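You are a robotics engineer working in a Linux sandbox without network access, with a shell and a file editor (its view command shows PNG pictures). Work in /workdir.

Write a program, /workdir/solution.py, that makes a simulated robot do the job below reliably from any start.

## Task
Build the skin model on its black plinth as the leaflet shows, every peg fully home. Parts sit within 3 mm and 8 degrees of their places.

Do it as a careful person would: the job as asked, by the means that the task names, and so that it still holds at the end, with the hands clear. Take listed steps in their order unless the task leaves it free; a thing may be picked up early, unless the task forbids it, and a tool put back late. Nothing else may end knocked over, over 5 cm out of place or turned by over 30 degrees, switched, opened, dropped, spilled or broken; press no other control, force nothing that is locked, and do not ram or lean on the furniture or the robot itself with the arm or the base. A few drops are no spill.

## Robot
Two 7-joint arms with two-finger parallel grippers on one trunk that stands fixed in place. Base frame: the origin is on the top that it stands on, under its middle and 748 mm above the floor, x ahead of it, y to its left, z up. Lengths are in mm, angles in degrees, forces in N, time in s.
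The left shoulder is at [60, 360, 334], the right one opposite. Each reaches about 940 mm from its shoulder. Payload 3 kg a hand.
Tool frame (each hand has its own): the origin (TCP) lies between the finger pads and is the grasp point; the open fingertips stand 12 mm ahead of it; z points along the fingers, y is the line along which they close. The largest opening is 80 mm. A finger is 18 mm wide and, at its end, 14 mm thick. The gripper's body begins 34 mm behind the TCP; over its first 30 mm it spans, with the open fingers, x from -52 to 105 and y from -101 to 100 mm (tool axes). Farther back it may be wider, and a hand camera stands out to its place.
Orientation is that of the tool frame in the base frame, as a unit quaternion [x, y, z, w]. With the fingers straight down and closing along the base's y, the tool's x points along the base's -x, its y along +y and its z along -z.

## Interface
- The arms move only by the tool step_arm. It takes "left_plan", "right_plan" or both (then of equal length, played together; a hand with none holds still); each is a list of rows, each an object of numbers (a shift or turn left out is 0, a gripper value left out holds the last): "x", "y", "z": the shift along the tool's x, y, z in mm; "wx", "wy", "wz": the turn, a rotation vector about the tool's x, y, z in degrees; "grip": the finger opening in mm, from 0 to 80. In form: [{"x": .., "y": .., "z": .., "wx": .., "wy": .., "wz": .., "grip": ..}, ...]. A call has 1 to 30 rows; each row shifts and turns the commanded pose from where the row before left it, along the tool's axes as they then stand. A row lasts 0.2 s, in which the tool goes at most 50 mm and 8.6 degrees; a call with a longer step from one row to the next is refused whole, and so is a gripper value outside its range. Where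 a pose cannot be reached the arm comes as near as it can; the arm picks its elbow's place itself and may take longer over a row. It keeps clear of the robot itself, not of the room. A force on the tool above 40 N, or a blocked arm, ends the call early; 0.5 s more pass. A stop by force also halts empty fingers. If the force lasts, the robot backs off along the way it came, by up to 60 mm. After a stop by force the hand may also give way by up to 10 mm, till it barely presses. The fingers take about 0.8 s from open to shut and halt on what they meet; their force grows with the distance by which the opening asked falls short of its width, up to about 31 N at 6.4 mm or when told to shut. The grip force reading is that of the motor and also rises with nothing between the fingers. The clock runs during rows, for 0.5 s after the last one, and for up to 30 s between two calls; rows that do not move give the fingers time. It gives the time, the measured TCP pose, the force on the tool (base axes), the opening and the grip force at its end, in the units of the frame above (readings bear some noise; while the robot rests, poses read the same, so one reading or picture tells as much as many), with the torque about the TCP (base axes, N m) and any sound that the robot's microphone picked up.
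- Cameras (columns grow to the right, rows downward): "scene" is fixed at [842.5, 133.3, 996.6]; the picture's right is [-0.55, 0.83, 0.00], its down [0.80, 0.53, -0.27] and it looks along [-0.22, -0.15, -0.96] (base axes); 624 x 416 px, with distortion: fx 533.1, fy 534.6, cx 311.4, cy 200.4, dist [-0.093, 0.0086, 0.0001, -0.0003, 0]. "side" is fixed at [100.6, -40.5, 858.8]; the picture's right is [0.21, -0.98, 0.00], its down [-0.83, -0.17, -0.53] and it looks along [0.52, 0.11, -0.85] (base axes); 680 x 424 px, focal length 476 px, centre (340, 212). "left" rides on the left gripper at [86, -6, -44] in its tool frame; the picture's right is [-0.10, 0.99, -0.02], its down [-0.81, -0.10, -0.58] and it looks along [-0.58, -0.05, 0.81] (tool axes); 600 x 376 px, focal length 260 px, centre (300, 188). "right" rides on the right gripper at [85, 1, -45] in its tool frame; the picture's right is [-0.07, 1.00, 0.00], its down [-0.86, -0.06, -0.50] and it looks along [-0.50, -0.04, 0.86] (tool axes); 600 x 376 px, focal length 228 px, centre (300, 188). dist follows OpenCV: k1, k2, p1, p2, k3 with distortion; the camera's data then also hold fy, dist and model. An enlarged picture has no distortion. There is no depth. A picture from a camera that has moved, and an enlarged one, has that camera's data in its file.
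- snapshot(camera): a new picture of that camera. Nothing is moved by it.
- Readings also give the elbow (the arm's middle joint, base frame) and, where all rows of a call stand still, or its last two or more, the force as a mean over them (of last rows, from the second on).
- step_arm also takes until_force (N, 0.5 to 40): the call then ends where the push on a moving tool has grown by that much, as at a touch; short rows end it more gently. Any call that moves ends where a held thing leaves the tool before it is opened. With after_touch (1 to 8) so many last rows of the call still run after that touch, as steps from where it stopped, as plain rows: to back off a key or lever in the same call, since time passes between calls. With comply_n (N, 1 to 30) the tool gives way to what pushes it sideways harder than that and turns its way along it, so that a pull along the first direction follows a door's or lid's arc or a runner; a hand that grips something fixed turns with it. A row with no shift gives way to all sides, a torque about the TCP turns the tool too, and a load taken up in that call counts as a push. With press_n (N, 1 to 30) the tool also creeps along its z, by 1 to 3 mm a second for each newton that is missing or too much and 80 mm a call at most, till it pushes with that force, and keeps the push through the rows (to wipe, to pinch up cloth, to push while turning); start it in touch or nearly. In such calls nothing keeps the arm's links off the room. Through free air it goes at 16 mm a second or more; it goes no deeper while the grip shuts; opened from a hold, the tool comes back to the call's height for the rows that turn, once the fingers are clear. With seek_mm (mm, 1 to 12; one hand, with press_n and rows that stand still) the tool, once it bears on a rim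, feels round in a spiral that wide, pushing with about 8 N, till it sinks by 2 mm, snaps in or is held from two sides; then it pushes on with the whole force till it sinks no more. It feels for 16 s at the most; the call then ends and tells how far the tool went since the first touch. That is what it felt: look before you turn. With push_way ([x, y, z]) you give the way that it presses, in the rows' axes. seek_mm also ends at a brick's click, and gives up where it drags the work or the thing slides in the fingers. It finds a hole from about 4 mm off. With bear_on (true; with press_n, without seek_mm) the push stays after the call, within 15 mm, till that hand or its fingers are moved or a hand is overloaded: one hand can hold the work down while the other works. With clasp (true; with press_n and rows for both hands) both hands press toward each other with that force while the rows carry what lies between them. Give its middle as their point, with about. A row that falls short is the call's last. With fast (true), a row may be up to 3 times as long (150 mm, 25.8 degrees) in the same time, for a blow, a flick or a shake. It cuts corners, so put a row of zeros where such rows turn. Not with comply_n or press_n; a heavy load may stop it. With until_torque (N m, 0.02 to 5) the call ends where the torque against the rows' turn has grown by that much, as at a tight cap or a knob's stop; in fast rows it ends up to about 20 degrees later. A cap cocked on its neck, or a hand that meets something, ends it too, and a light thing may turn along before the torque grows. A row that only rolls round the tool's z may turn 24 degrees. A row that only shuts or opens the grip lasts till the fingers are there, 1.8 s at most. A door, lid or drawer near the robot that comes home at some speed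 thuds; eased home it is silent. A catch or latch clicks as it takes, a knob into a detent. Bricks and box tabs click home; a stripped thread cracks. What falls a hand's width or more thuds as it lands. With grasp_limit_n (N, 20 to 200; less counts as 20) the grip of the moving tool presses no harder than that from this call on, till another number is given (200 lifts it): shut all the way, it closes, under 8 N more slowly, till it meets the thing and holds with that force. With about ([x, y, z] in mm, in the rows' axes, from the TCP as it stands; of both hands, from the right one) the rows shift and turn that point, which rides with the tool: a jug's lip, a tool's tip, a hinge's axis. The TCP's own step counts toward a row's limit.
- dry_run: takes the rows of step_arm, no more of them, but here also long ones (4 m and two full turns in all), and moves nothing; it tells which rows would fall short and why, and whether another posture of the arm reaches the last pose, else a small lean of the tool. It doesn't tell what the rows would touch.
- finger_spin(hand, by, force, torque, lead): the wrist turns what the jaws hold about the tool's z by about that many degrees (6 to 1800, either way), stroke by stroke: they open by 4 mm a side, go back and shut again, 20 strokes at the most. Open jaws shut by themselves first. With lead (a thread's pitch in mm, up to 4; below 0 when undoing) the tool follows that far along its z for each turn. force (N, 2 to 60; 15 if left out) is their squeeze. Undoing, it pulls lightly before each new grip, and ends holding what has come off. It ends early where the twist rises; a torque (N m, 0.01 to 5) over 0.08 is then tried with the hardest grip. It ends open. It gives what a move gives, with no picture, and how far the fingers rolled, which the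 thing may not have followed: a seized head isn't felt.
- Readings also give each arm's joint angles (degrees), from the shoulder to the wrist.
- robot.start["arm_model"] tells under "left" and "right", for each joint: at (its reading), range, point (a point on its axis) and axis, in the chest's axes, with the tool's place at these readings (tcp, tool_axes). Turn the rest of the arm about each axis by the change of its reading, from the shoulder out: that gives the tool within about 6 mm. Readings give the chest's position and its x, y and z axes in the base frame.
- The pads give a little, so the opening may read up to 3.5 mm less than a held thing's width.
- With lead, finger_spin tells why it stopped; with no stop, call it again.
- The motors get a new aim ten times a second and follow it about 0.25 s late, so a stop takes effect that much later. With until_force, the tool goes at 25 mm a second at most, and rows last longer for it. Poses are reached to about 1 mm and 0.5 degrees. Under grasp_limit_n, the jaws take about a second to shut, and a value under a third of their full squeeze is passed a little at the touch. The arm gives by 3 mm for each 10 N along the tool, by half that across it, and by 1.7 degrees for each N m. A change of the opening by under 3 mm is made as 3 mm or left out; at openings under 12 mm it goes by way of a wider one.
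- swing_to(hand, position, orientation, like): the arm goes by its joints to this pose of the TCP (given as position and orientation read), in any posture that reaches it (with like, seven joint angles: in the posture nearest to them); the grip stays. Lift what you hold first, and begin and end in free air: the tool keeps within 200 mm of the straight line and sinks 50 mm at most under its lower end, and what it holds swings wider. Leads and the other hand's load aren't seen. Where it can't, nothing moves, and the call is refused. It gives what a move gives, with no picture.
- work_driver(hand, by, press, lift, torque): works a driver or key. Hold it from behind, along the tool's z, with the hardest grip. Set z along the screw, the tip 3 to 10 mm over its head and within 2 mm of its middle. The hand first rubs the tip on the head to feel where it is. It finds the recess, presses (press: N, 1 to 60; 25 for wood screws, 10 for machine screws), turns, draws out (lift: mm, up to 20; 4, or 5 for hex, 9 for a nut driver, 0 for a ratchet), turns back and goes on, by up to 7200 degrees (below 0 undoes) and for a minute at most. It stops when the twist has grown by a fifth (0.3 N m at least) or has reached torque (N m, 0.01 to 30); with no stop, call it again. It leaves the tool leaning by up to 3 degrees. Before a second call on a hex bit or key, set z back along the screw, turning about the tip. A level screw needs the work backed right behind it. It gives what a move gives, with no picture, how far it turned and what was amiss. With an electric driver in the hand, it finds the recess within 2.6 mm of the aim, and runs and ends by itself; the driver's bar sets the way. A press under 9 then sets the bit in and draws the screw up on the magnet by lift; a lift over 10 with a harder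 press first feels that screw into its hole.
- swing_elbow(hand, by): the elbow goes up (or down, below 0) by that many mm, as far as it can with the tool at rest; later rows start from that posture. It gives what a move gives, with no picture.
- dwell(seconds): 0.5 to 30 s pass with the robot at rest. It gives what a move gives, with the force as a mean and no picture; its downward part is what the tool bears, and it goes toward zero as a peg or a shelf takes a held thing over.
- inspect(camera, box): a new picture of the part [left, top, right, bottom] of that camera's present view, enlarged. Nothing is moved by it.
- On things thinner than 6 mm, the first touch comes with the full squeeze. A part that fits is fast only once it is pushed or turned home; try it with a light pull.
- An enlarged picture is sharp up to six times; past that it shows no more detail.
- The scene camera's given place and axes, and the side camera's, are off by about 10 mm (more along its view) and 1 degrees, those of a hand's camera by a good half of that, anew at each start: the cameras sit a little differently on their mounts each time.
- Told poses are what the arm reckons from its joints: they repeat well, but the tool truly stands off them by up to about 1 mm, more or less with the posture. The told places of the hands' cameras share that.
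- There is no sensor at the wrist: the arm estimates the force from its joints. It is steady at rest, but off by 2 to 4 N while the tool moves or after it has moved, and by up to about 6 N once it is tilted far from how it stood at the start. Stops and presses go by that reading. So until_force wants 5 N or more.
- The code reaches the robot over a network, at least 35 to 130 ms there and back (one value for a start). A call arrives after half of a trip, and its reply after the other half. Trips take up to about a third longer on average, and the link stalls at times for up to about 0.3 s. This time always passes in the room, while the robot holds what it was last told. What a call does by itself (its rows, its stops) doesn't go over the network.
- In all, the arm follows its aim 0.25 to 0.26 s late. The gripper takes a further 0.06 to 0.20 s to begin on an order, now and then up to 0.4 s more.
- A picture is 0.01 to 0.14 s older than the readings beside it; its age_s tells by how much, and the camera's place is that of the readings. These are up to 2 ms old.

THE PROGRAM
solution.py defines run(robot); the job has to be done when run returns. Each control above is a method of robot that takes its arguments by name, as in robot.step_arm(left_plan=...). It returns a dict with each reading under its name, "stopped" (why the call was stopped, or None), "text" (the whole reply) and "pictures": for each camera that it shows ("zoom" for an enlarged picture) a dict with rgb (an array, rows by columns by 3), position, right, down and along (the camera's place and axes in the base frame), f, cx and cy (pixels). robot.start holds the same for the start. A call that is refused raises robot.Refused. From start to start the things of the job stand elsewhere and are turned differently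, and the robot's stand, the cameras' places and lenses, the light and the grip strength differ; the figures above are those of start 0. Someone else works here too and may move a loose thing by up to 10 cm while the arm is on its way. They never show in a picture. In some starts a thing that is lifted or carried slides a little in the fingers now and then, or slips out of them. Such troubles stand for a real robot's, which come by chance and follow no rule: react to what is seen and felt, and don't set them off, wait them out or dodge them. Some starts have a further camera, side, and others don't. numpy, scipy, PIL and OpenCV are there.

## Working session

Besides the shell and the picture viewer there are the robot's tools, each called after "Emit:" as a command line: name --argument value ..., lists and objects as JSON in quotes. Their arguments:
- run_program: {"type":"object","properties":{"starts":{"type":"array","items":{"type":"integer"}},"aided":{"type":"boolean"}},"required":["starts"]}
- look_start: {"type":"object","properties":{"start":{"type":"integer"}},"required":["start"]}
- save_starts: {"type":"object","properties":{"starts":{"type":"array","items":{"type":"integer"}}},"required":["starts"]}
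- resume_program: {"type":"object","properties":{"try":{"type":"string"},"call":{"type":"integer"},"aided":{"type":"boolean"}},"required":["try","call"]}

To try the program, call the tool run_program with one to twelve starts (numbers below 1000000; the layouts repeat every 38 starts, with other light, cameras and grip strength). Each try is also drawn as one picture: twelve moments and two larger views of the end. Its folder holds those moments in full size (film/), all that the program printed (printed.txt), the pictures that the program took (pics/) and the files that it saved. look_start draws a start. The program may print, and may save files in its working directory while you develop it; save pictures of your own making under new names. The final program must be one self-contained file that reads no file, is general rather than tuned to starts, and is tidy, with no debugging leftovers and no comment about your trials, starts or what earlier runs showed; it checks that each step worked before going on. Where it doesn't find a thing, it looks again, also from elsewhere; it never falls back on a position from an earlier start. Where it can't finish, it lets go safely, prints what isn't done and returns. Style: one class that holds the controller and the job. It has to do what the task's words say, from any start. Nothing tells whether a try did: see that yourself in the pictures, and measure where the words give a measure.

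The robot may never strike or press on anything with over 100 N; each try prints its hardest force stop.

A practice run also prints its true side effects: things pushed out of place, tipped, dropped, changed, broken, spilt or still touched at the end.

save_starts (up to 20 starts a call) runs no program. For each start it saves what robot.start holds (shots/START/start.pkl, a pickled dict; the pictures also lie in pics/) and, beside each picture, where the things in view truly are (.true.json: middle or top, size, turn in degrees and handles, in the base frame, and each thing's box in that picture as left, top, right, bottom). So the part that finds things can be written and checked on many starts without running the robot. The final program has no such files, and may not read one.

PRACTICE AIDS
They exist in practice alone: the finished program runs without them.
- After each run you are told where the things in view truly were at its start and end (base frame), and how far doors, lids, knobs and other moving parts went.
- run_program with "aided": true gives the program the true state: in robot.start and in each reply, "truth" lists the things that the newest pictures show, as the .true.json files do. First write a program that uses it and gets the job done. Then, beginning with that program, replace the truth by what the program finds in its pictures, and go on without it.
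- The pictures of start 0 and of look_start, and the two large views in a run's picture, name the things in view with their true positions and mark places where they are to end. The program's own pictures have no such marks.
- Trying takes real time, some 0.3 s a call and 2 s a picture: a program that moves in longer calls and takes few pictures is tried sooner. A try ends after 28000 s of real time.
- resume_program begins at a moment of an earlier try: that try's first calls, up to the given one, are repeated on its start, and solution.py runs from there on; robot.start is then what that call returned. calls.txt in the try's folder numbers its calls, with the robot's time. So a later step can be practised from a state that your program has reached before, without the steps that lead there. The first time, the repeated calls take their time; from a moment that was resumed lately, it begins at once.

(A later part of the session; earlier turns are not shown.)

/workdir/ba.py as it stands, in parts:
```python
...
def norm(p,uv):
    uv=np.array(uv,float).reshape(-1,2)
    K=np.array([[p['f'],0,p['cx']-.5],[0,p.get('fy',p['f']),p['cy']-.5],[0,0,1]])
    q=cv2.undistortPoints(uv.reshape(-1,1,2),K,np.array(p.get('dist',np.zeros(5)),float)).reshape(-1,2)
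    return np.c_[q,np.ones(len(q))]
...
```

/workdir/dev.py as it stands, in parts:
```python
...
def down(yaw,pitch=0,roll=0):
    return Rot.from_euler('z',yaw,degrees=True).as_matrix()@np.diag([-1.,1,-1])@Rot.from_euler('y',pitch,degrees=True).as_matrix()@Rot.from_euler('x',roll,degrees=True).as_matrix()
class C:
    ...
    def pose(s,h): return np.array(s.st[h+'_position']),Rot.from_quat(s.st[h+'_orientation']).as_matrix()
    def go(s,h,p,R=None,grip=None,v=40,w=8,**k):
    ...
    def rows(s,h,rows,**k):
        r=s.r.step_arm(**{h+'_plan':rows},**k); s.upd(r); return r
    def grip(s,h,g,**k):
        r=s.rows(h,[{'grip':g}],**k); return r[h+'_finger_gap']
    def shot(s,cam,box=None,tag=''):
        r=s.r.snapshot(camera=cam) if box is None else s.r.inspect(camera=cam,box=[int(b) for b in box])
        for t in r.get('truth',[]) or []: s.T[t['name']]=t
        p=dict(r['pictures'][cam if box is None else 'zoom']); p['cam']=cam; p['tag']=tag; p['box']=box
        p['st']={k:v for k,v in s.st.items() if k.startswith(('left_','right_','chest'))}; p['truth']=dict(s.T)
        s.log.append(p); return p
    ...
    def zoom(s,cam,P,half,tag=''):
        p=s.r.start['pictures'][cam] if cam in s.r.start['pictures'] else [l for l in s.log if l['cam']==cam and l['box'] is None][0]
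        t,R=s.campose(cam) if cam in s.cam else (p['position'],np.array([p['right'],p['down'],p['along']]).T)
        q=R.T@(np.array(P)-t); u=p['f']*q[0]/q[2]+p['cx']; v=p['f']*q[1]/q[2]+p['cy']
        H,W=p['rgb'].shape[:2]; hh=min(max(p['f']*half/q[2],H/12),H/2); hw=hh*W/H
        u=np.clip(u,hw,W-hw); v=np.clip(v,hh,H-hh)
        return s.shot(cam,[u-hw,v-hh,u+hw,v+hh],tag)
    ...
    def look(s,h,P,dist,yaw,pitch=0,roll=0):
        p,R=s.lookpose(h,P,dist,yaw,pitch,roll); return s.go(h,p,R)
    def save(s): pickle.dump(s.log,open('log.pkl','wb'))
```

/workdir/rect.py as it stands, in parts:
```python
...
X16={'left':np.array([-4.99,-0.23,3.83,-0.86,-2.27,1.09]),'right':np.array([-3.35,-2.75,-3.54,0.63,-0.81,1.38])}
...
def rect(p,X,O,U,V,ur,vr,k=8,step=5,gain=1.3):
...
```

View /workdir/v/a.png

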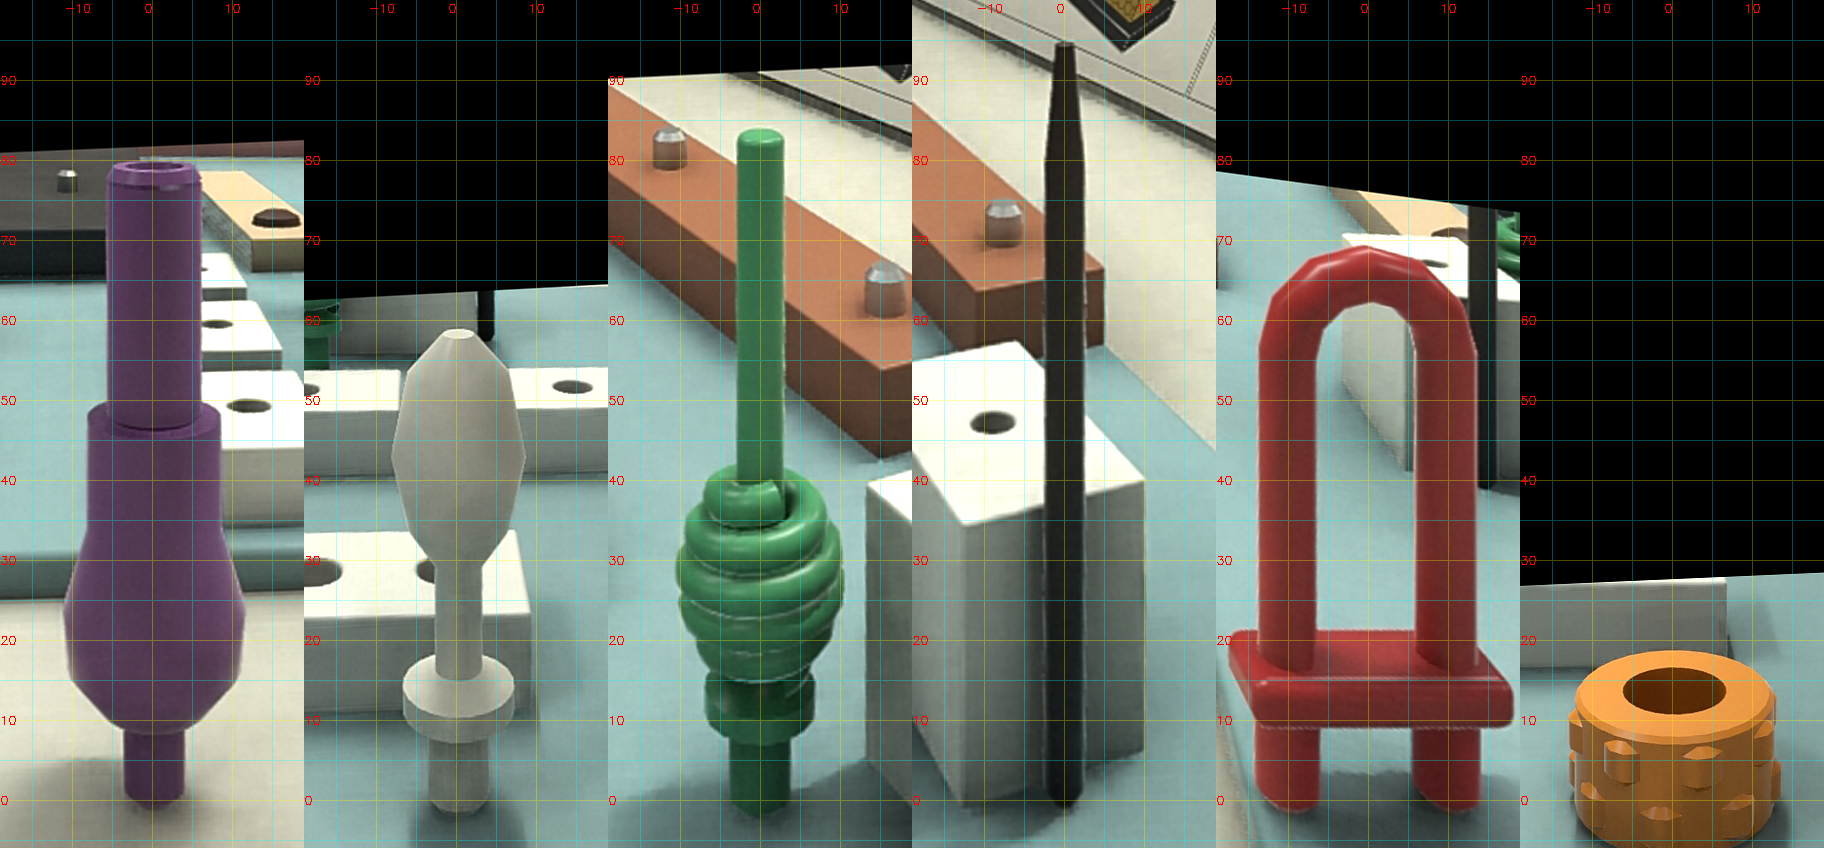

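View /workdir/v/b.png

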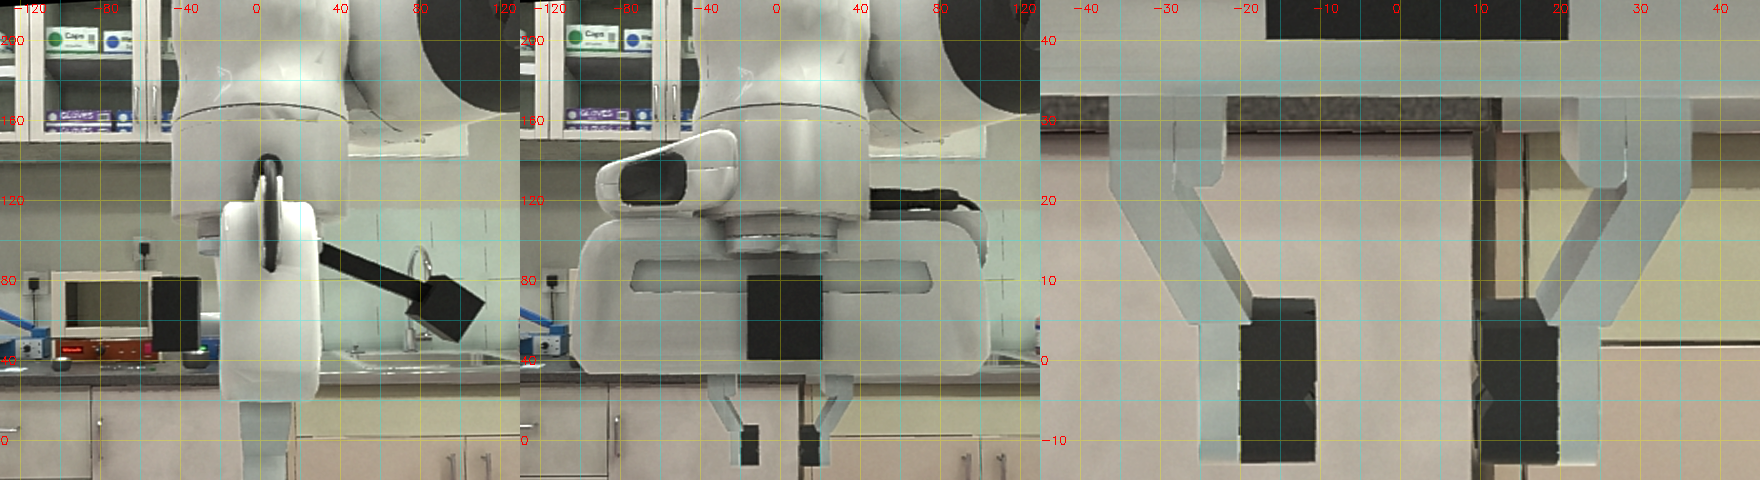

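```bash
cd /workdir
cat > solution.py <<'E'
import sys; sys.path.insert(0,'/workdir')
from dev import *
def run(robot):
    c=C(robot)
    P=lambda n: np.array(c.T[n]['centre'])
    h='right'
    for n in ['model plinth','fat layer','dermis block','epidermis layer','horny layer']:
        y=(c.T[n]['yaw']-90+45)%180-45
        c.look(h,P(n),300,y,32); c.zoom(h,P(n),90,tag=n)
    c.go(h,[550,-200,200],down(0))
    c.look('left',[560,-50,240],280,-90,-54)
    for n,top in [('fat layer',28),('dermis block',60),('horny layer',14),('epidermis layer',16)]:
        T=dict(c.T[n]); y=(T['yaw']+45)%180-45; p=P(n); p[2]=max(top-6,13.5)
        c.go(h,[*p[:2],160],down(y),grip=80 if n[0]=='f' else 45); c.go(h,p,v=20)
        f0=np.array(robot.dwell(seconds=1)[h+'_ft_force'])
        print(n,c.grip(h,0),c.st[h+'_finger_force'])
        c.go(h,[*p[:2],160],v=20); r=robot.dwell(seconds=1); print(f0,r[h+'_ft_force'],r[h+'_torque'])
        c.go(h,[560,-50,250],down(0)); c.zoom('left',[560,-50,240],85,tag=n+' side')
        c.go(h,[560,-50,250],down(0,0,-65)); c.zoom('left',[560,-50,240],85,tag=n+' under'); print(c.T[n])
        c.go(h,[560,-50,250],down(180)); c.zoom('left',[560,-50,240],85,tag=n+' side2')
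        c.go(h,[*p[:2],160],down(y)); c.go(h,p+[0,0,1],v=20); c.grip(h,80 if n[0]=='f' else 45); c.go(h,[*p[:2],160])
    c.save()
E
```

```text
(no output)
```

Emit:
run_program --starts '[16]' --aided true

```text
start 16: the program ran to its end; ended at 112 s after 76 calls; force stops 4, the hardest at 55 N; side effects: none; picture: runs/006_start16/film.png
truly, at the start (base frame, mm): fat layer middle [537.0, -274.0, 18.0], turned -14.0 degrees; dermis block middle [534.0, -152.0, 34.0], turned -4.0 degrees; epidermis layer middle [404.0, 35.0, 12.0], turned -89.0 degrees; horny layer middle [494.0, 87.0, 8.0], turned 95.0 degrees; artery loop middle [396.0, 348.0, 35.0], turned -7.0 degrees; vein loop middle [687.0, -27.0, 35.0], turned 64.0 degrees; sweat gland middle [473.0, 220.0, 42.0], turned 90.0 degrees; nerve ending middle [634.0, 256.0, 29.0], turned 46.0 degrees; hair follicle middle [542.0, 425.0, 31.0], turned 64.0 degrees; oil gland middle [652.0, 338.0, 7.0], turned -8.0 degrees; hair shaft middle [444.0, 266.0, 47.0], turned -59.0 degrees; model plinth middle [579.0, 44.0, 13.0], turned 91.0 degrees; skin model board middle [539.0, 43.0, 14.0], turned 91.0 degrees; red lead middle [424.0, 528.0, -5.0]; blue lead middle [379.0, 578.0, -3.0]; red plug middle [446.0, 624.0, -2.0], turned -4.0 degrees
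truly, at the end (base frame, mm): fat layer middle [522.0, -244.0, 50.0], turned -88.0 degrees; dermis block middle [534.0, -152.0, 34.0], turned -4.0 degrees; epidermis layer middle [545.0, 25.0, 30.0], turned -1.0 degrees; horny layer middle [494.0, 87.0, 8.0], turned 95.0 degrees; artery loop middle [396.0, 348.0, 35.0], turned -7.0 degrees; vein loop middle [688.0, -27.0, 35.0], turned 64.0 degrees; sweat gland middle [473.0, 220.0, 42.0], turned 90.0 degrees; nerve ending middle [634.0, 256.0, 29.0], turned 46.0 degrees; hair follicle middle [542.0, 425.0, 31.0], turned 64.0 degrees; oil gland middle [652.0, 338.0, 7.0], turned -8.0 degrees; hair shaft middle [444.0, 266.0, 47.0], turned -59.0 degrees; model plinth middle [579.0, 44.0, 13.0], turned 91.0 degrees; skin model board middle [539.0, 43.0, 14.0], turned 91.0 degrees; skin model leaflet middle [221.0, -37.0, 124.0], turned 99.0 degrees
1] err [-24.1 -96.4 -85.9] [-1.49 -0.62 79.28] None t 51.3 [-1.1, -1.0, -1.0] [0.15, -0.05, -0.15]
right 13 at [ 536.  -146.4  164.3] err [-24.  -96.4 -85.7] [ 52.36 -45.15  69.66] None t 52.2 [-1.2, -1.2, -0.9] [0.18, -0.07, -0.13]
{'name': 'dermis block', 'centre': [534.0, -152.0, 34.0], 'size': [239.0, 28.0, 68.0], 'yaw': -4.0, 'tilt': 0, 'foot_top_z': [0.0, 68.0]}
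right 22 at [ 543.6 -109.3  196.9] err [ 9.6 42.7 36.9] [-0.12  0.   72.93] None t 59.1 [-0.1, 0.4, 0.0] [0.0, -0.03, -0.05]
right 8 at [ 539.1 -121.5  152.9] err [ 5.1 30.5 97.9] [-0.12 -0.34  0.57] None t 60.2 [-0.1, 1.0, 0.4] [-0.05, 0.08, -0.02]
right 1 at [ 535.6 -132.   155.8] err [ 1.6 20.  -4.2] [-0.07 -0.09 -0.  ] None t 62.2 [-0.3, 1.3, -0.3] [-0.12, 0.14, -0.06]
right 22 at [ 536.  -132.   155.8] err [  42.  -219.    -4.2] [  0.38  -0.35 172.98] None t 63.0 [-0.7, 1.1, -0.1] [-0.11, 0.11, -0.09]
right 14 at [500.3  62.   29.4] err [  6.3 -25.   15.9] [-0.13 -0.34  0.09] stopped in row 14 (right hand): the force on the tool passed its limit at 55 N (the readings are from after the stop); the commanded pose is now the measured one t 66.4 [-1.3, -0.3, 0.8] [0.03, -0.05, 0.04]
horny layer 0.0 24.0
[-1.2  0.   0.5] [-0.8, -0.1, -0.6] [0.19, -0.09, -0.2]
right 10 at [505.1  65.3 174.8] err [-54.9 115.3 -75.2] [ 0.36 -0.48 65.6 ] None t 73.9 [-0.3, 0.4, 0.4] [-0.09, 0.17, -0.02]
right 12 at [505.   65.2 174.3] err [-55.  115.2 -75.7] [ 57.29 -37.74  57.83] None t 74.8 [0.0, -0.2, -0.3] [0.0, 0.19, -0.08]
{'name': 'horny layer', 'centre': [494.0, 87.0, 8.0], 'size': [160.0, 28.0, 17.0], 'yaw': 95.0, 'tilt': 0, 'foot_top_z': [0.0, 17.0]}
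right 8 at [493.6  86.2  23.8] err [-0.4 -0.8  9.3] [-0.17  0.15 -0.  ] stopped in row 8 (right hand): the force on the tool passed its limit at 40 N (the readings are from after the stop); the commanded pose is now the measured one t 83.9 [0.2, -0.2, 1.3] [0.06, 0.14, -0.04]
epidermis layer 27.5 33.8
[-0.2  0.6  0.5] [-0.5, 0.5, -0.7] [-0.09, 0.1, -0.2]
{'name': 'epidermis layer', 'centre': [559.0, -49.0, 250.0], 'size': [239.0, 28.0, 24.0], 'yaw': 180.0, 'tilt': 65, 'foot_top_z': [231.0, 268.0]}
right 17 at [559.1 -48.2 249.2] err [155.1 -83.2  89.2] [  23.94   24.77 -130.28] None t 109.1 [1.1, -0.6, -1.2] [0.13, 0.06, -0.1]
right 15 at [559.1 -48.3 249.1] err [155.1 -83.3 234.6] [0. 0. 0.] None t 110.0 [1.1, -0.7, -1.1] [0.16, 0.07, -0.1]
right 5 at [559.1 -48.3 249.1] err [155.1 -83.3  89.1] [0. 0. 0.] None t 111.9 [1.0, -0.7, -0.5] [0.16, 0.06, -0.12]
```

```bash
cd /workdir && cat > t.py <<'E'
from rect import *
L=pickle.load(open('runs/006_start16/log.pkl','rb'))
ims=[]
for p,top,w in zip(L[:5],(26,28,68,24,14),(50,35,18,18,18)):
    T=p['truth'][p['tag']]; O=np.array([*T['centre'][:2],top]); a=np.radians(T['yaw'])
    ims.append(rect(p,X16,O,[np.cos(a),np.sin(a),0],[-np.sin(a),np.cos(a),0],(-140,140),(-w,w),5,10,1.1))
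Image.fromarray(np.vstack(ims)).save('v/a.png')
ims=[p['rgb'][::-1,::-1][90:290] for p in L[5:]]
Image.fromarray(np.vstack([np.hstack(ims[i:i+3]) for i in range(0,12,3)])).save('v/b.png')
E
python3 t.py
```

```text
(no output)
```

View /workdir/v/a.png

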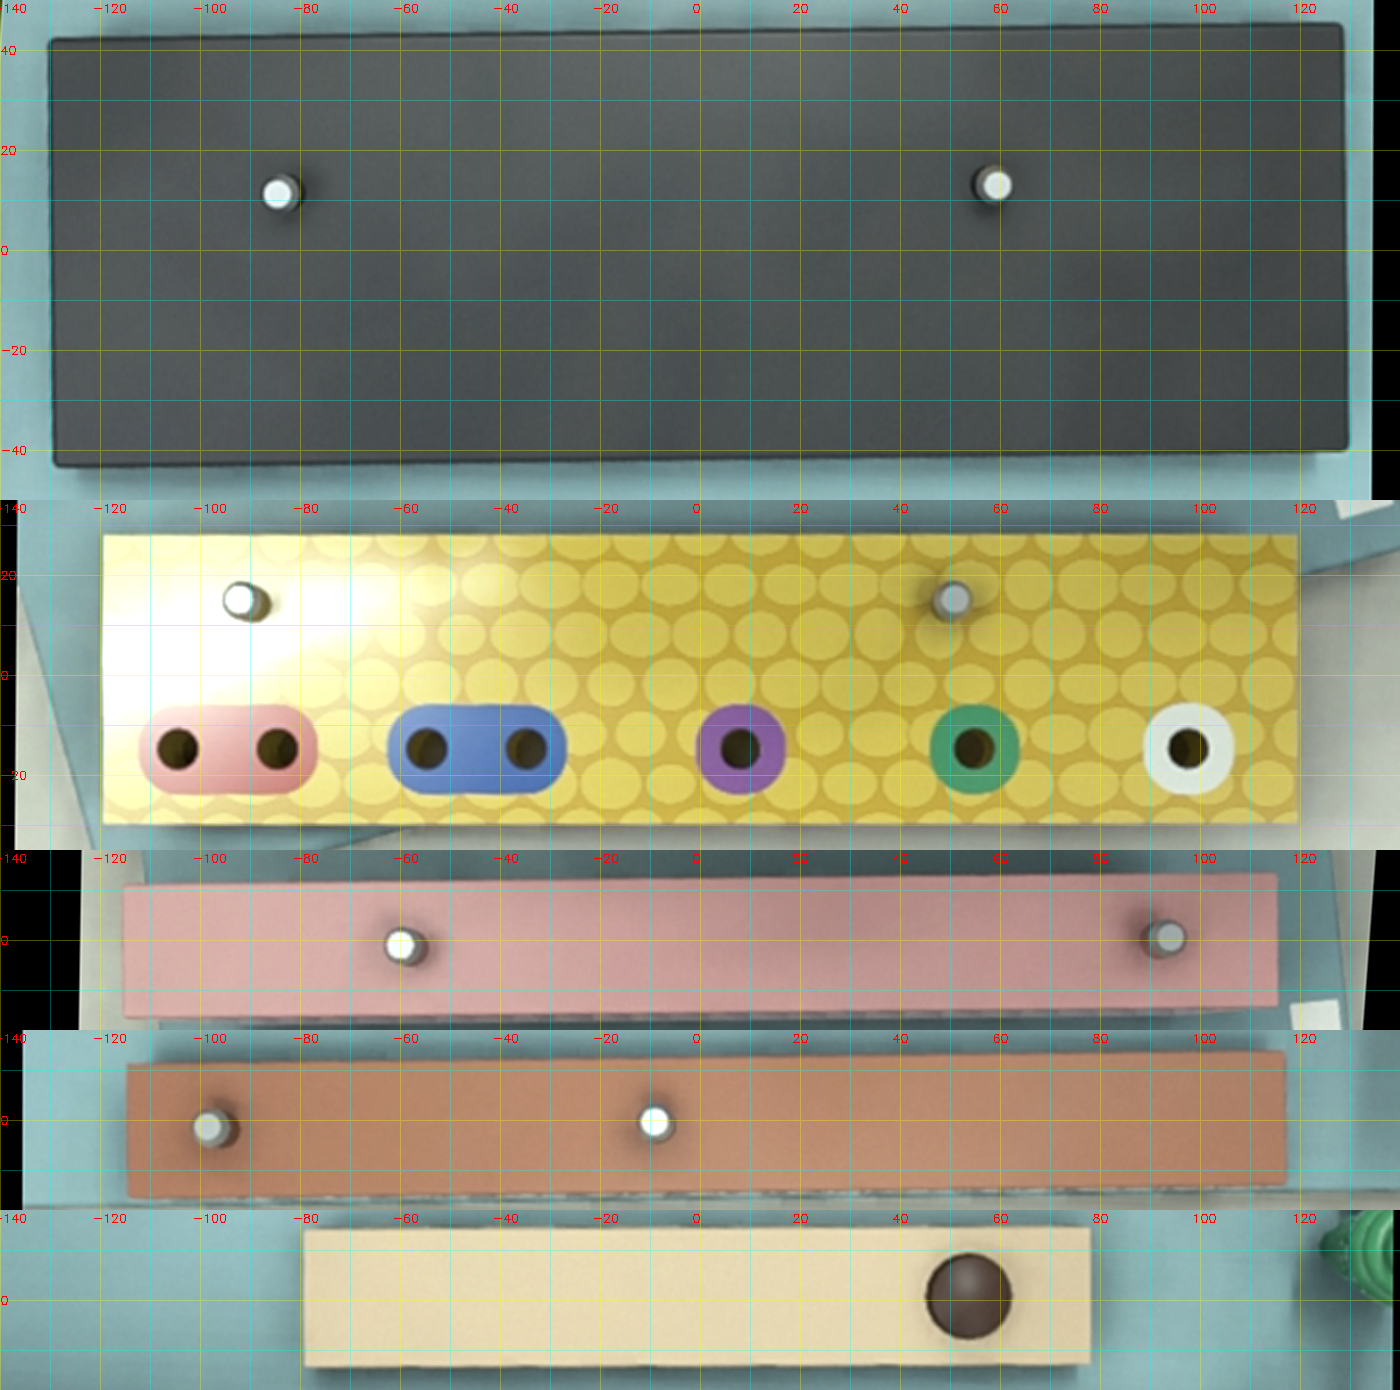

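View /workdir/v/b.png

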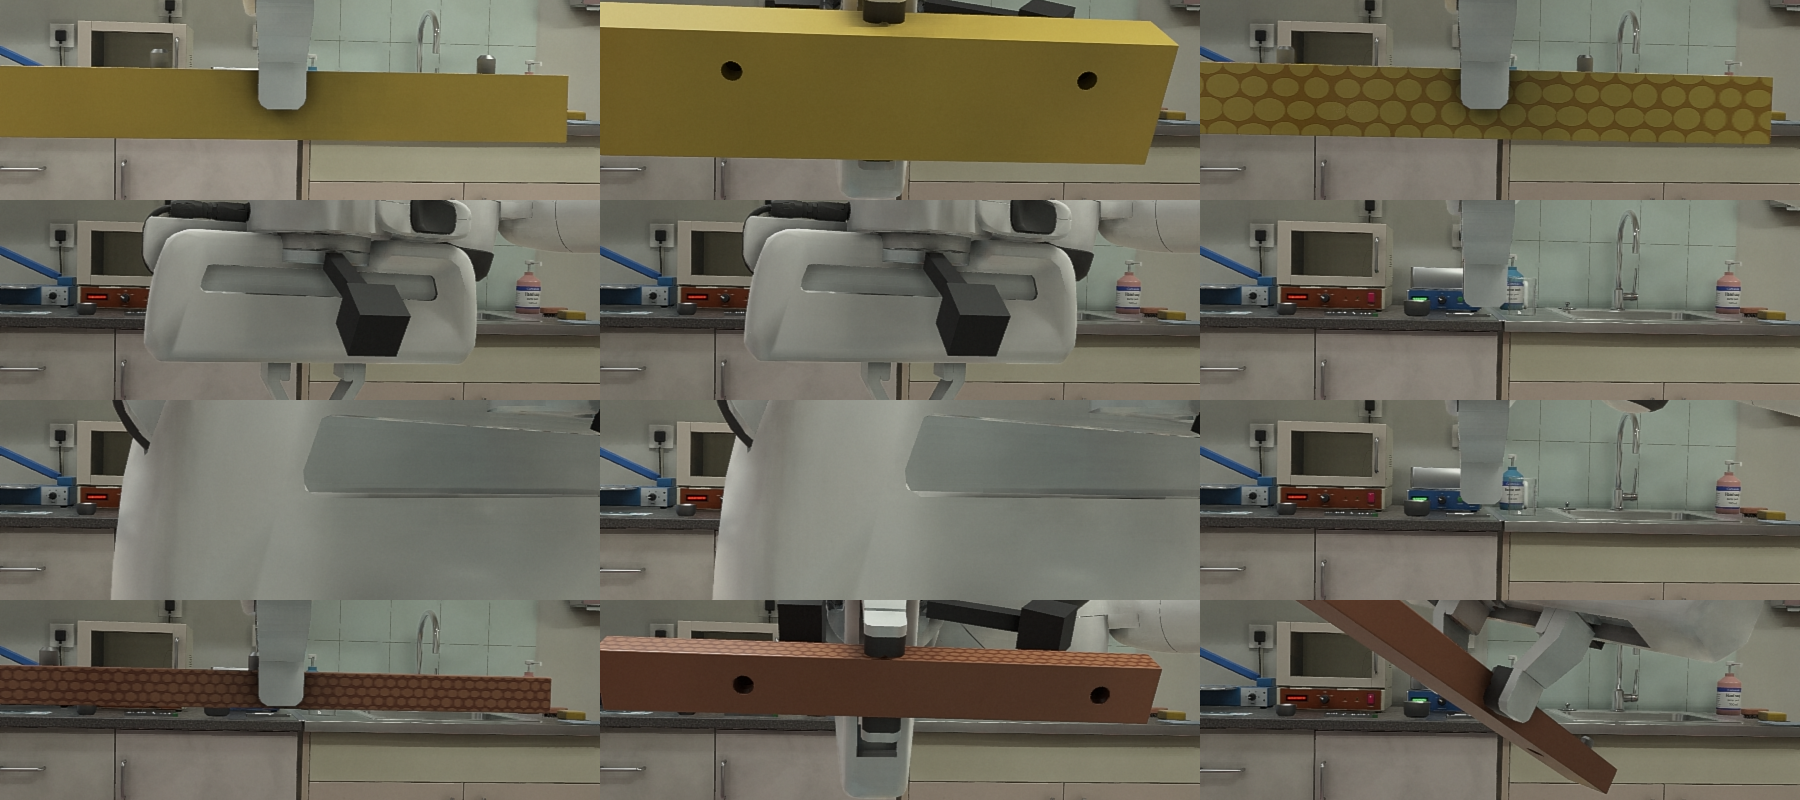

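```bash
cd /workdir
cat >> dev.py <<'E'
def fk(m,q):
    R=np.eye(3); t=np.zeros(3); A=[];P=[]
    for a,p,d in zip(np.array(m['axis']),np.array(m['point']),np.radians(np.array(q)-m['at'])):
        A.append(R@a); P.append(R@p+t); Q=Rot.from_rotvec(a*d).as_matrix(); t=t+R@(p-Q@p); R=R@Q
    o=np.array([0,0,334.])
    return R@m['tcp']+t+o,R@np.array(m['tool_axes']).T,np.array(A),np.array(P)+o
def yawgo(c,h,p,yaw,pitch=0,**k):
    p0,R0=c.pose(h); y0=np.degrees(np.arctan2(-R0[0,1],R0[1,1])); d=(yaw-y0+180)%360-180
    q7=c.st[h+'_joint angles'][6]; sg=1 if h=='left' else -1; sh=np.array([60,360*sg])
    az=np.degrees(np.arctan2(*(np.array(p[:2])-sh)[::-1])-np.arctan2(*(p0[:2]-sh)[::-1]))
    d=min((d,d-360,d+360),key=lambda d:abs(q7+sg*(d-az)+45))
    if abs(d)>150: c.go(h,(p0+p)/2,down(y0+d/2))
    return c.go(h,p,down(yaw,pitch),**k)
def fine(c,h,p,R):
    for i in range(6):
        e=p-c.pose(h)[0]; w=np.degrees(Rot.from_matrix(c.pose(h)[1].T@R).as_rotvec())
        if np.linalg.norm(e[:2])<.4 and abs(w).max()<.25: break
        c.rows(h,[dict(zip(('x','y','z','wx','wy','wz'),map(float,[*(R.T@e*.6),*(w*.6)])))])
    return i,np.round(e,1)
E
cat > solution.py <<'E'
import sys; sys.path.insert(0,'/workdir')
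from dev import *
def run(robot):
    c=C(robot); s=.997
    rz=lambda a: Rot.from_euler('z',a,degrees=True).as_matrix()
    O=np.array([579,44,0])+rz(91)@[0,.3,0]; Y=91.7
    jobs=[('fat layer','right',(0,0,18),0,20,0,75,8),('vein loop','left',(-45,-14,35),0,63,0,25,11),('artery loop','left',(-95,-14,35),0,63,0,25,11),('nerve ending','left',(98,-14,35),0,46,0,32,11),('sweat gland','left',(55,-14,35),0,72,0,22,11),('hair follicle','left',(8,-14,35),0,68,0,28,11),('oil gland','left',(8,-14,83),0,14,0,38,30),('hair shaft','left',(8,-14,83),0,70,0,20,30),('dermis block','right',(0,15,46),-18,56,-15,40,8),('epidermis layer','right',(0,15,106),-18,16,-15,40,8),('horny layer','right',(-40,15,122),0,14,0,38,8)]
    for n,h,tg,gu,gz,pitch,op,depth in jobs:
        T=dict(c.T[n]); rnd=n.split()[1] not in ('layer','block','loop')
        y=T['yaw'] if not rnd else {'sweat gland':32,'oil gland':90,'hair shaft':90}.get(n,0); fl=0
        if n=='fat layer' or n=='horny layer' or 'loop' in n: fl=180 if h=='left' else 0
        if n=='dermis block': fl=180; pitch=15
        if n=='epidermis layer': fl=180; pitch=15
        if n in('dermis block','epidermis layer'): fl=0; pitch=-12
        p=np.array([*T['centre'][:2],T['foot_top_z'][0]+gz])+rz(y)@[gu+{'epidermis layer':.9,'horny layer':-.6}.get(n,0),0,0]
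        yawgo(c,h,np.array([*p[:2],190]),y+fl,pitch,grip=op); c.go(h,p+[0,0,25],down(y+fl,pitch)); fine(c,h,p+[0,0,25],down(y+fl,pitch)); c.go(h,p,v=8,until_force=15)
        gap=c.grip(h,0); z=c.pose(h)[0][2]-T['foot_top_z'][0]; ex=down(y+fl)[:,0]@(c.pose(h)[0]-p); c.go(h,[*p[:2],215],v=20)
        yy=(Y+fl) if not rnd else Y-90
        R=down(yy,pitch); q=O+rz(Y)@(np.array(tg)*s+[gu,0,z])+ex*down(yy)[:,0]
        yawgo(c,h,np.array([q[0]-(20 if 'derm' in n else 0),q[1],215]),yy,pitch,v=25); c.go(h,[*q[:2],215],R); c.go(h,q+[0,0,depth+4],R,v=15)
        print('##',n,'gap',gap,c.st[h+'_finger_force'],fine(c,h,q+[0,0,depth+3],R)); out=[]; f0=np.array(c.st[h+'_ft_force'])
        for i in range(40):
            d=R.T@[0,0,-(1 if depth<20 else 2)]; r=c.rows(h,[dict(zip('xyz',map(float,d)))]); f=np.array(r[h+'_ft_force'])-f0
            out.append(f"{r[h+'_position'][2]-q[2]:.1f}:{f[2]:.0f}"+''.join('!'+l for l in r['text'].split('\n') if 'sound' in l or 'click' in l or 'hear' in l))
            if f[2]>27 or r['stopped']: break
        print(' '.join(out),r['stopped'],np.round(c.pose(h)[0]-q,1),np.round(f))
        c.go(h,c.pose(h)[0]+[0,0,max(f[2],0)*.2]); c.grip(h,gap+7); c.go(h,[*q[:2],215],v=20); c.shot(h); print(c.T[n]['centre'],c.T[n]['yaw'],c.T[n]['tilt'],c.T[n]['foot_top_z'])
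        if n in('fat layer','hair shaft'): yawgo(c,h,np.array([480,400 if h=='left' else -350,250]),0)
    c.save()
E
python3 -c "
import pickle
for s in range(20):
    d=pickle.load(open(f'shots/{s}/start.pkl','rb')); print(s,{k:(p.get('model'),p['rgb'].shape[1]) for k,p in d['pictures'].items() if p.get('model') or k=='side'},end='; ')"
```

```text
0 {'scene': ('radial', 624), 'side': (None, 680)}; 1 {'scene': ('radial', 624), 'side': (None, 680)}; 2 {'scene': ('radial', 624), 'side': (None, 680)}; 3 {'scene': ('radial', 624), 'side': (None, 680)}; 4 {'scene': ('radial', 624), 'side': (None, 680)}; 5 {'scene': ('radial', 624), 'side': (None, 680)}; 6 {'scene': ('radial', 624), 'side': (None, 680)}; 7 {'scene': ('radial', 624), 'side': (None, 680)}; 8 {'scene': ('radial', 624), 'side': (None, 680)}; 9 {'scene': ('radial', 624), 'side': (None, 680)}; 10 {'scene': ('radial', 624), 'side': (None, 680)}; 11 {'scene': ('radial', 624), 'side': (None, 680)}; 12 {'scene': ('radial', 624), 'side': (None, 680)}; 13 {'scene': ('radial', 624), 'side': (None, 680)}; 14 {'scene': ('radial', 624), 'side': (None, 680)}; 15 {'scene': ('radial', 624), 'side': (None, 680)}; 16 {'scene': ('radial', 624), 'side': (None, 680)}; 17 {'scene': ('radial', 624), 'side': (None, 680)}; 18 {'scene': ('radial', 624), 'side': (None, 680)}; 19 {'scene': ('radial', 624), 'side': (None, 680)}; 
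```

Emit:
run_program --starts '[16]' --aided true

```text
start 16: the program ran to its end; ended at 531 s after 527 calls; force stops 1, the hardest at 43 N; side effects: skin epidermis was dropped, not set down; picture: runs/007_start16/film.png
truly, at the start (base frame, mm): fat layer middle [537.0, -274.0, 18.0], turned -14.0 degrees; dermis block middle [534.0, -152.0, 34.0], turned -4.0 degrees; epidermis layer middle [404.0, 35.0, 12.0], turned -89.0 degrees; horny layer middle [494.0, 87.0, 8.0], turned 95.0 degrees; artery loop middle [396.0, 348.0, 35.0], turned -7.0 degrees; vein loop middle [687.0, -27.0, 35.0], turned 64.0 degrees; sweat gland middle [473.0, 220.0, 42.0], turned 90.0 degrees; nerve ending middle [634.0, 256.0, 29.0], turned 46.0 degrees; hair follicle middle [542.0, 425.0, 31.0], turned 64.0 degrees; oil gland middle [652.0, 338.0, 7.0], turned -8.0 degrees; hair shaft middle [444.0, 266.0, 47.0], turned -59.0 degrees; model plinth middle [579.0, 44.0, 13.0], turned 91.0 degrees; skin model board middle [539.0, 43.0, 14.0], turned 91.0 degrees; red lead middle [424.0, 528.0, -5.0]; blue lead middle [379.0, 578.0, -3.0]; red plug middle [446.0, 624.0, -2.0], turned -4.0 degrees
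truly, at the end (base frame, mm): fat layer middle [580.0, 44.0, 36.0], turned 91.0 degrees; dermis block middle [534.0, -152.0, 34.0], turned -4.0 degrees; epidermis layer middle [406.0, 47.0, 12.0], turned -88.0 degrees; horny layer middle [495.0, 87.0, 8.0], turned 95.0 degrees; artery loop middle [597.0, -51.0, 69.0], turned 91.0 degrees; vein loop middle [596.0, -1.0, 69.0], turned 91.0 degrees; sweat gland middle [593.0, 99.0, 76.0], turned 71.0 degrees; nerve ending middle [592.0, 141.0, 63.0], turned 47.0 degrees; hair follicle middle [594.0, 52.0, 73.0], turned 69.0 degrees; oil gland middle [594.0, 51.0, 89.0], turned -102.0 degrees; hair shaft middle [677.0, -8.0, 2.0], turned -14.0 degrees; model plinth middle [580.0, 44.0, 13.0], turned 91.0 degrees; skin model board middle [539.0, 43.0, 14.0], turned 91.0 degrees; red lead middle [424.0, 528.0, -5.0]; blue lead middle [379.0, 578.0, -3.0]; red plug middle [446.0, 624.0, -2.0], turned -4.0 degrees
0. ] err [0.68 0.01 3.15] [-0.34 -0.23 -0.02] None t 349.4 [1.5, 0.6, 5.2] [-0.02, 0.31, 0.0]
## hair shaft gap 5.1 34.5 (5, array([ 0.1,  0.3, -2.2]))
35.2:4 32.8:2 32.6:6 32.6:10 32.7:13 32.8:-24 stopped in row 1 (left hand): the force on the tool passed its limit at 43 N (the readings are from after the stop); the commanded pose is now the measured one [ 1.8 -1.2 32.8] [ -0.   0. -24.]
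[677.0, -8.0, 2.0] -14.0 90 [-1.0, 6.0]
right 8 at [ 515.5 -150.8  138.1] err [-5.40e-01 -6.00e-02 -7.69e+01] [0.01 0.   0.11] stopped in row 5 (right hand): the held thing left the tool; the commanded pose is now the measured one t 376.7 [0.9, -0.8, -1.3] [0.05, 0.18, -0.2]
## dermis block gap 27.9 26.4 (3, array([ 0.3, -0.2, -0.2]))
10.0:0 9.2:0 8.0:0 7.1:-0 6.1:0 4.9:1 4.1:0 3.0:1 1.8:1 0.9:1 -0.4:1 -1.2:1 -2.3:1 -3.4:1 -4.5:1 -5.6:1 -6.6:1 -7.7:0 -8.9:0 -9.6:0 -9.5:1 -11.3:1 -12.3:1 -13.4:1 -14.5:1 -15.5:1 -16.5:1 -17.4:1 -18.3:1 -19.7:1 -20.7:1 -21.4:1 -22.7:1 -23.8:1 -24.7:1 -26.0:1 -27.0:0 -27.9:0 -29.0:0 -30.0:0 None [ -0.3   0.5 -30. ] [-0.  1.  0.]
[534.0, -152.0, 34.0] -4.0 0 [0.0, 68.0]
right 10 at [404.1  51.7 172.2] err [ -0.6  -0.4 -42.8] [-0.08 -0.08  0.01] stopped in row 8 (right hand): the held thing left the tool; the commanded pose is now the measured one t 433.9 [0.7, -0.4, -0.7] [-0.11, 0.2, 0.06]
## epidermis layer gap 27.5 27.3 (4, array([-0.2, -0. ,  0.1]))
9.8:0 8.8:0 7.7:0 6.8:-0 5.8:-0 4.7:0 3.4:0 2.5:1 1.2:1 0.4:0 -0.6:-0 -0.4:0 -2.0:0 -3.0:0 -4.2:0 -5.1:0 -6.0:-0 -7.2:0 -8.1:0 -9.3:0 -10.0:-0 -11.4:-0 -12.3:0 -13.4:0 -14.7:-0 -15.6:0 -16.7:0 -17.7:0 -18.7:0 -19.8:-1 -21.1:-1 -22.0:-1 -22.9:-1 -23.9:-1 -25.1:-1 -25.9:-2 -27.2:-2 -27.1:-1 -28.1:-1 -29.4:-1 None [  0.4   0.8 -29.4] [ 0.  0. -1.]
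[406.0, 47.0, 12.0] -88.0 0 [0.0, 24.0]
right 4 at [495.6  88.3  35.3] err [ 0.55  1.9  21.3 ] [ 2.7  -0.61  0.16] stopped in row 3 (right hand): the force on the tool changed by as much as was asked; the commanded pose now lies on the row's line, as far along as the tool got t 486.6 [-3.4, -1.4, 1.7] [-0.09, -0.44, -0.14]
## horny layer gap 0.0 26.9 (2, array([ 0.3, -0.1,  0.4]))
9.5:-0 8.7:-0 7.5:-0 6.4:-1 5.5:-0 5.6:-0 4.1:-0 3.0:0 1.8:0 0.6:0 -0.3:0 -1.4:0 -2.4:0 -3.4:0 -4.4:0 -4.4:0 -5.5:0 -6.7:0 -8.2:-0 -8.9:-0 -9.8:0 -11.2:-0 -12.0:-0 -13.2:-0 -14.2:-0 -15.2:-0 -16.3:0 -17.4:1 -18.5:0 -19.5:0 -20.6:1 -20.5:1 -21.6:1 -22.5:2 -23.5:1 -24.4:1 -25.7:1 -26.5:1 -27.8:1 -28.8:1 None [  0.    0.1 -28.8] [-0. -0.  1.]
[495.0, 87.0, 8.0] 95.0 0 [0.0, 17.0]
```

```bash
cd /workdir; head -32 runs/007_start16/printed.txt | cut -c1-420; grep -c . runs/007_start16/calls.txt; grep -v "step_arm$" runs/007_start16/calls.txt | head -30 | cut -c1-150
```

```text
## fat layer gap 57.8 33.5 (2, array([ 0.2, -0.2,  0.1]))
9.9:-0 9.1:-0 8.3:-0 7.4:-0 6.8:1 4.9:-1 4.2:1 3.7:1 2.2:2 1.9:2 0.4:1 0.2:2 -0.1:6 -0.1:9 -0.1:11 -0.1:8 -0.2:15 -0.3:11 -0.5:16 -0.7:22 -0.9:18 -1.1:19 -1.3:24 -1.6:25 -1.9:24 -2.1:29 None [ 0.1  1.8 -2.1] [-12.  -6.  29.]
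right 1 at [578.8  45.6  35.7] err [ 0.   -0.2  -6.04] [-0.08  0.08  0.  ] None t 47.1 [-5.0, -1.0, 10.9] [0.37, -0.16, -0.03]
right 9 at [578.3  43.9 208.1] err [-0.4  -0.12 -6.9 ] [0. 0. 0.] None t 51.0 [0.5, 0.3, 0.6] [-0.11, 0.2, -0.02]
[580.0, 44.0, 36.0] 91.0 0 [18.0, 54.0]
## vein loop gap 6.5 33.6 (5, array([-0.4, -0.2, -0.4]))
13.7:0 12.7:1 11.4:2 10.3:2 9.3:2 8.2:3 7.3:4 5.8:3 5.0:4 3.8:3 2.8:3 1.6:3 1.8:3 0.2:3 -1.0:3 -1.1:5 -1.1:7 -1.1:9 -1.1:10 -1.1:13 -0.9:15 -0.9:17 -0.9:20 -0.9:21 -0.9:22 -0.9:25 -0.9:26 -0.9:28 None [ 1.8 -0.5 -0.9] [-7.  7. 28.]
left 1 at [595.2  -0.7  97.2] err [-0.6  0.  -5.8] [0. 0. 0.] None t 102.0 [-2.1, 3.0, 13.4] [-0.13, 0.09, 0.0]
left 6 at [593.1  -0.  207.6] err [-0.88  0.22 -7.4 ] [0.32 0.33 0.  ] None t 105.2 [0.7, -0.1, -0.5] [0.02, 0.15, -0.11]
[595.0, -1.0, 69.0] 91.0 0 [34.0, 104.0]
## artery loop gap 6.5 34.4 (3, array([-0.2,  0.3, -0.6]))
13.6:0 12.4:1 12.0:2 9.3:0 9.8:-0 8.8:1 7.7:0 6.8:0 5.3:0 4.3:1 3.3:1 2.0:1 1.4:1 1.4:3 1.4:5 1.4:8 1.4:9 1.4:11 1.3:13 1.3:15 1.2:17 1.2:19 1.1:21 1.1:22 1.1:24 1.1:26 1.1:28 None [2.  0.4 1.1] [-6.  8. 28.]
left 1 at [597.2 -49.4  98.6] err [-0.2   0.   -5.54] [0. 0. 0.] None t 146.4 [-1.8, 4.5, 17.2] [0.01, 0.09, -0.02]
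left 6 at [594.6 -50.1 206.6] err [-0.85 -0.26 -8.4 ] [0. 0. 0.] None t 149.7 [0.9, -0.9, -2.3] [0.0, 0.17, -0.15]
[597.0, -51.0, 69.0] 91.0 0 [34.0, 104.0]
## nerve ending gap 15.3 34.3 (5, array([-0.5, -0. ,  0.9]))
13.1:1 12.1:1 11.1:1 10.3:2 9.9:3 7.6:2 7.6:2 5.7:2 4.8:2 3.5:2 2.5:2 2.3:2 1.2:2 0.0:1 -0.7:2 -0.7:4 -0.7:6 -0.9:8 -0.9:10 -0.9:12 -1.0:14 -1.0:16 -1.0:18 -1.1:20 -0.9:22 -0.9:24 -0.9:26 -1.2:27 None [ 2.7 -1.  -1.2] [-6. -0. 27.]
left 1 at [591.7 141.5  79.4] err [-0.8   0.4  -5.58] [-0.    0.23 -0.12] None t 193.3 [-0.6, -1.6, 15.9] [0.08, -0.01, 0.07]
left 7 at [588.4 142.7 207.7] err [-1.35  0.63 -7.3 ] [-0.35  0.22  0.  ] None t 197.1 [2.6, 0.0, -1.7] [-0.11, 0.27, -0.25]
[591.0, 142.0, 63.0] 47.0 0 [34.0, 93.0]
## sweat gland gap 5.8 34.1 (5, array([ 0.2,  0.1, -0.6]))
12.5:-0 11.3:0 10.9:2 10.9:3 10.9:5 8.3:2 7.5:2 6.3:2 5.0:1 4.4:2 2.6:1 1.3:1 1.3:1 -0.4:1 -1.1:2 -1.1:4 -1.1:6 -1.2:6 -1.2:8 -1.2:10 -1.2:12 -1.2:14 -1.0:16 -1.0:18 -1.0:20 -1.0:22 -1.2:24 -1.3:26 -1.3:28 None [ 2.5 -0.9 -1.3] [-6.  3. 28.]
left 1 at [592.4  98.3 106.3] err [ 0.    0.   -5.56] [ 0.   -0.11 -0.  ] None t 239.1 [-1.7, 1.1, 17.4] [-0.04, 0.08, -0.09]
left 6 at [588.1 100.1 207.3] err [-1.84  0.91 -7.7 ] [ 0.   -0.11 -0.  ] None t 242.3 [0.0, -0.1, -2.1] [-0.08, 0.04, -0.14]
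[592.0, 99.0, 76.0] 63.0 0 [34.0, 117.0]
## hair follicle gap 11.2 34.1 (1, array([-0.3,  0.3, -1.1]))
13.7:-1 12.7:-0 11.6:1 10.5:1 9.4:1 9.5:1 8.3:0 7.0:-1 5.9:-1 4.9:-1 3.8:-1 2.6:-2 1.5:-2 0.4:-2 0.5:-2 -1.0:-2 -1.0:0 -1.0:3 -1.0:5 -1.0:6 -1.0:8 -1.0:10 -1.0:12 -1.2:14 -1.2:16 -1.2:18 -1.1:20 -1.1:22 -1.2:24 -1.5:26 -1.5:28 None [ 2.6 -1.  -1.5] [-6.  4. 28.]
left 1 at [594.3  51.4 101.1] err [-0.2  0.  -5.5] [ 0.12 -0.11 -0.11] None t 288.5 [1.0, 2.2, 17.0] [0.01, 0.11, -0.01]
left 6 at [590.6  52.5 206.5] err [-1.32  0.13 -8.5 ] [-0.13  0.69 -0.  ] None t 291.9 [2.4, 0.4, -2.7] [-0.04, 0.28, -0.18]
[594.0, 52.0, 73.0] 69.0 0 [34.0, 111.0]
## oil gland gap 23.8 34.1 (0, array([-0.2,  0.2, -0.8]))
31.7:0 30.8:0 28.9:3 28.9:7 28.6:10 28.5:12 28.3:15 27.1:17 18.0:4 14.8:3 14.7:6 10.5:1 8.3:1 6.1:0 4.0:0 1.8:1 -0.4:1 -0.9:4 -0.8:6 -0.9:10 -1.1:13 -2.0:14 -2.1:19 -2.2:23 -2.2:26 -2.2:28 None [ 3.3 -1.2 -2.2] [-3.  3. 28.]
527
46 51.0 s snapshot
99 105.3 s snapshot
141 149.8 s snapshot
189 197.2 s snapshot
237 242.4 s snapshot
287 291.9 s snapshot
326 333.2 s snapshot
353 362.1 s snapshot
413 420.9 s snapshot
472 481.7 s snapshot
527 531.4 s snapshot
```

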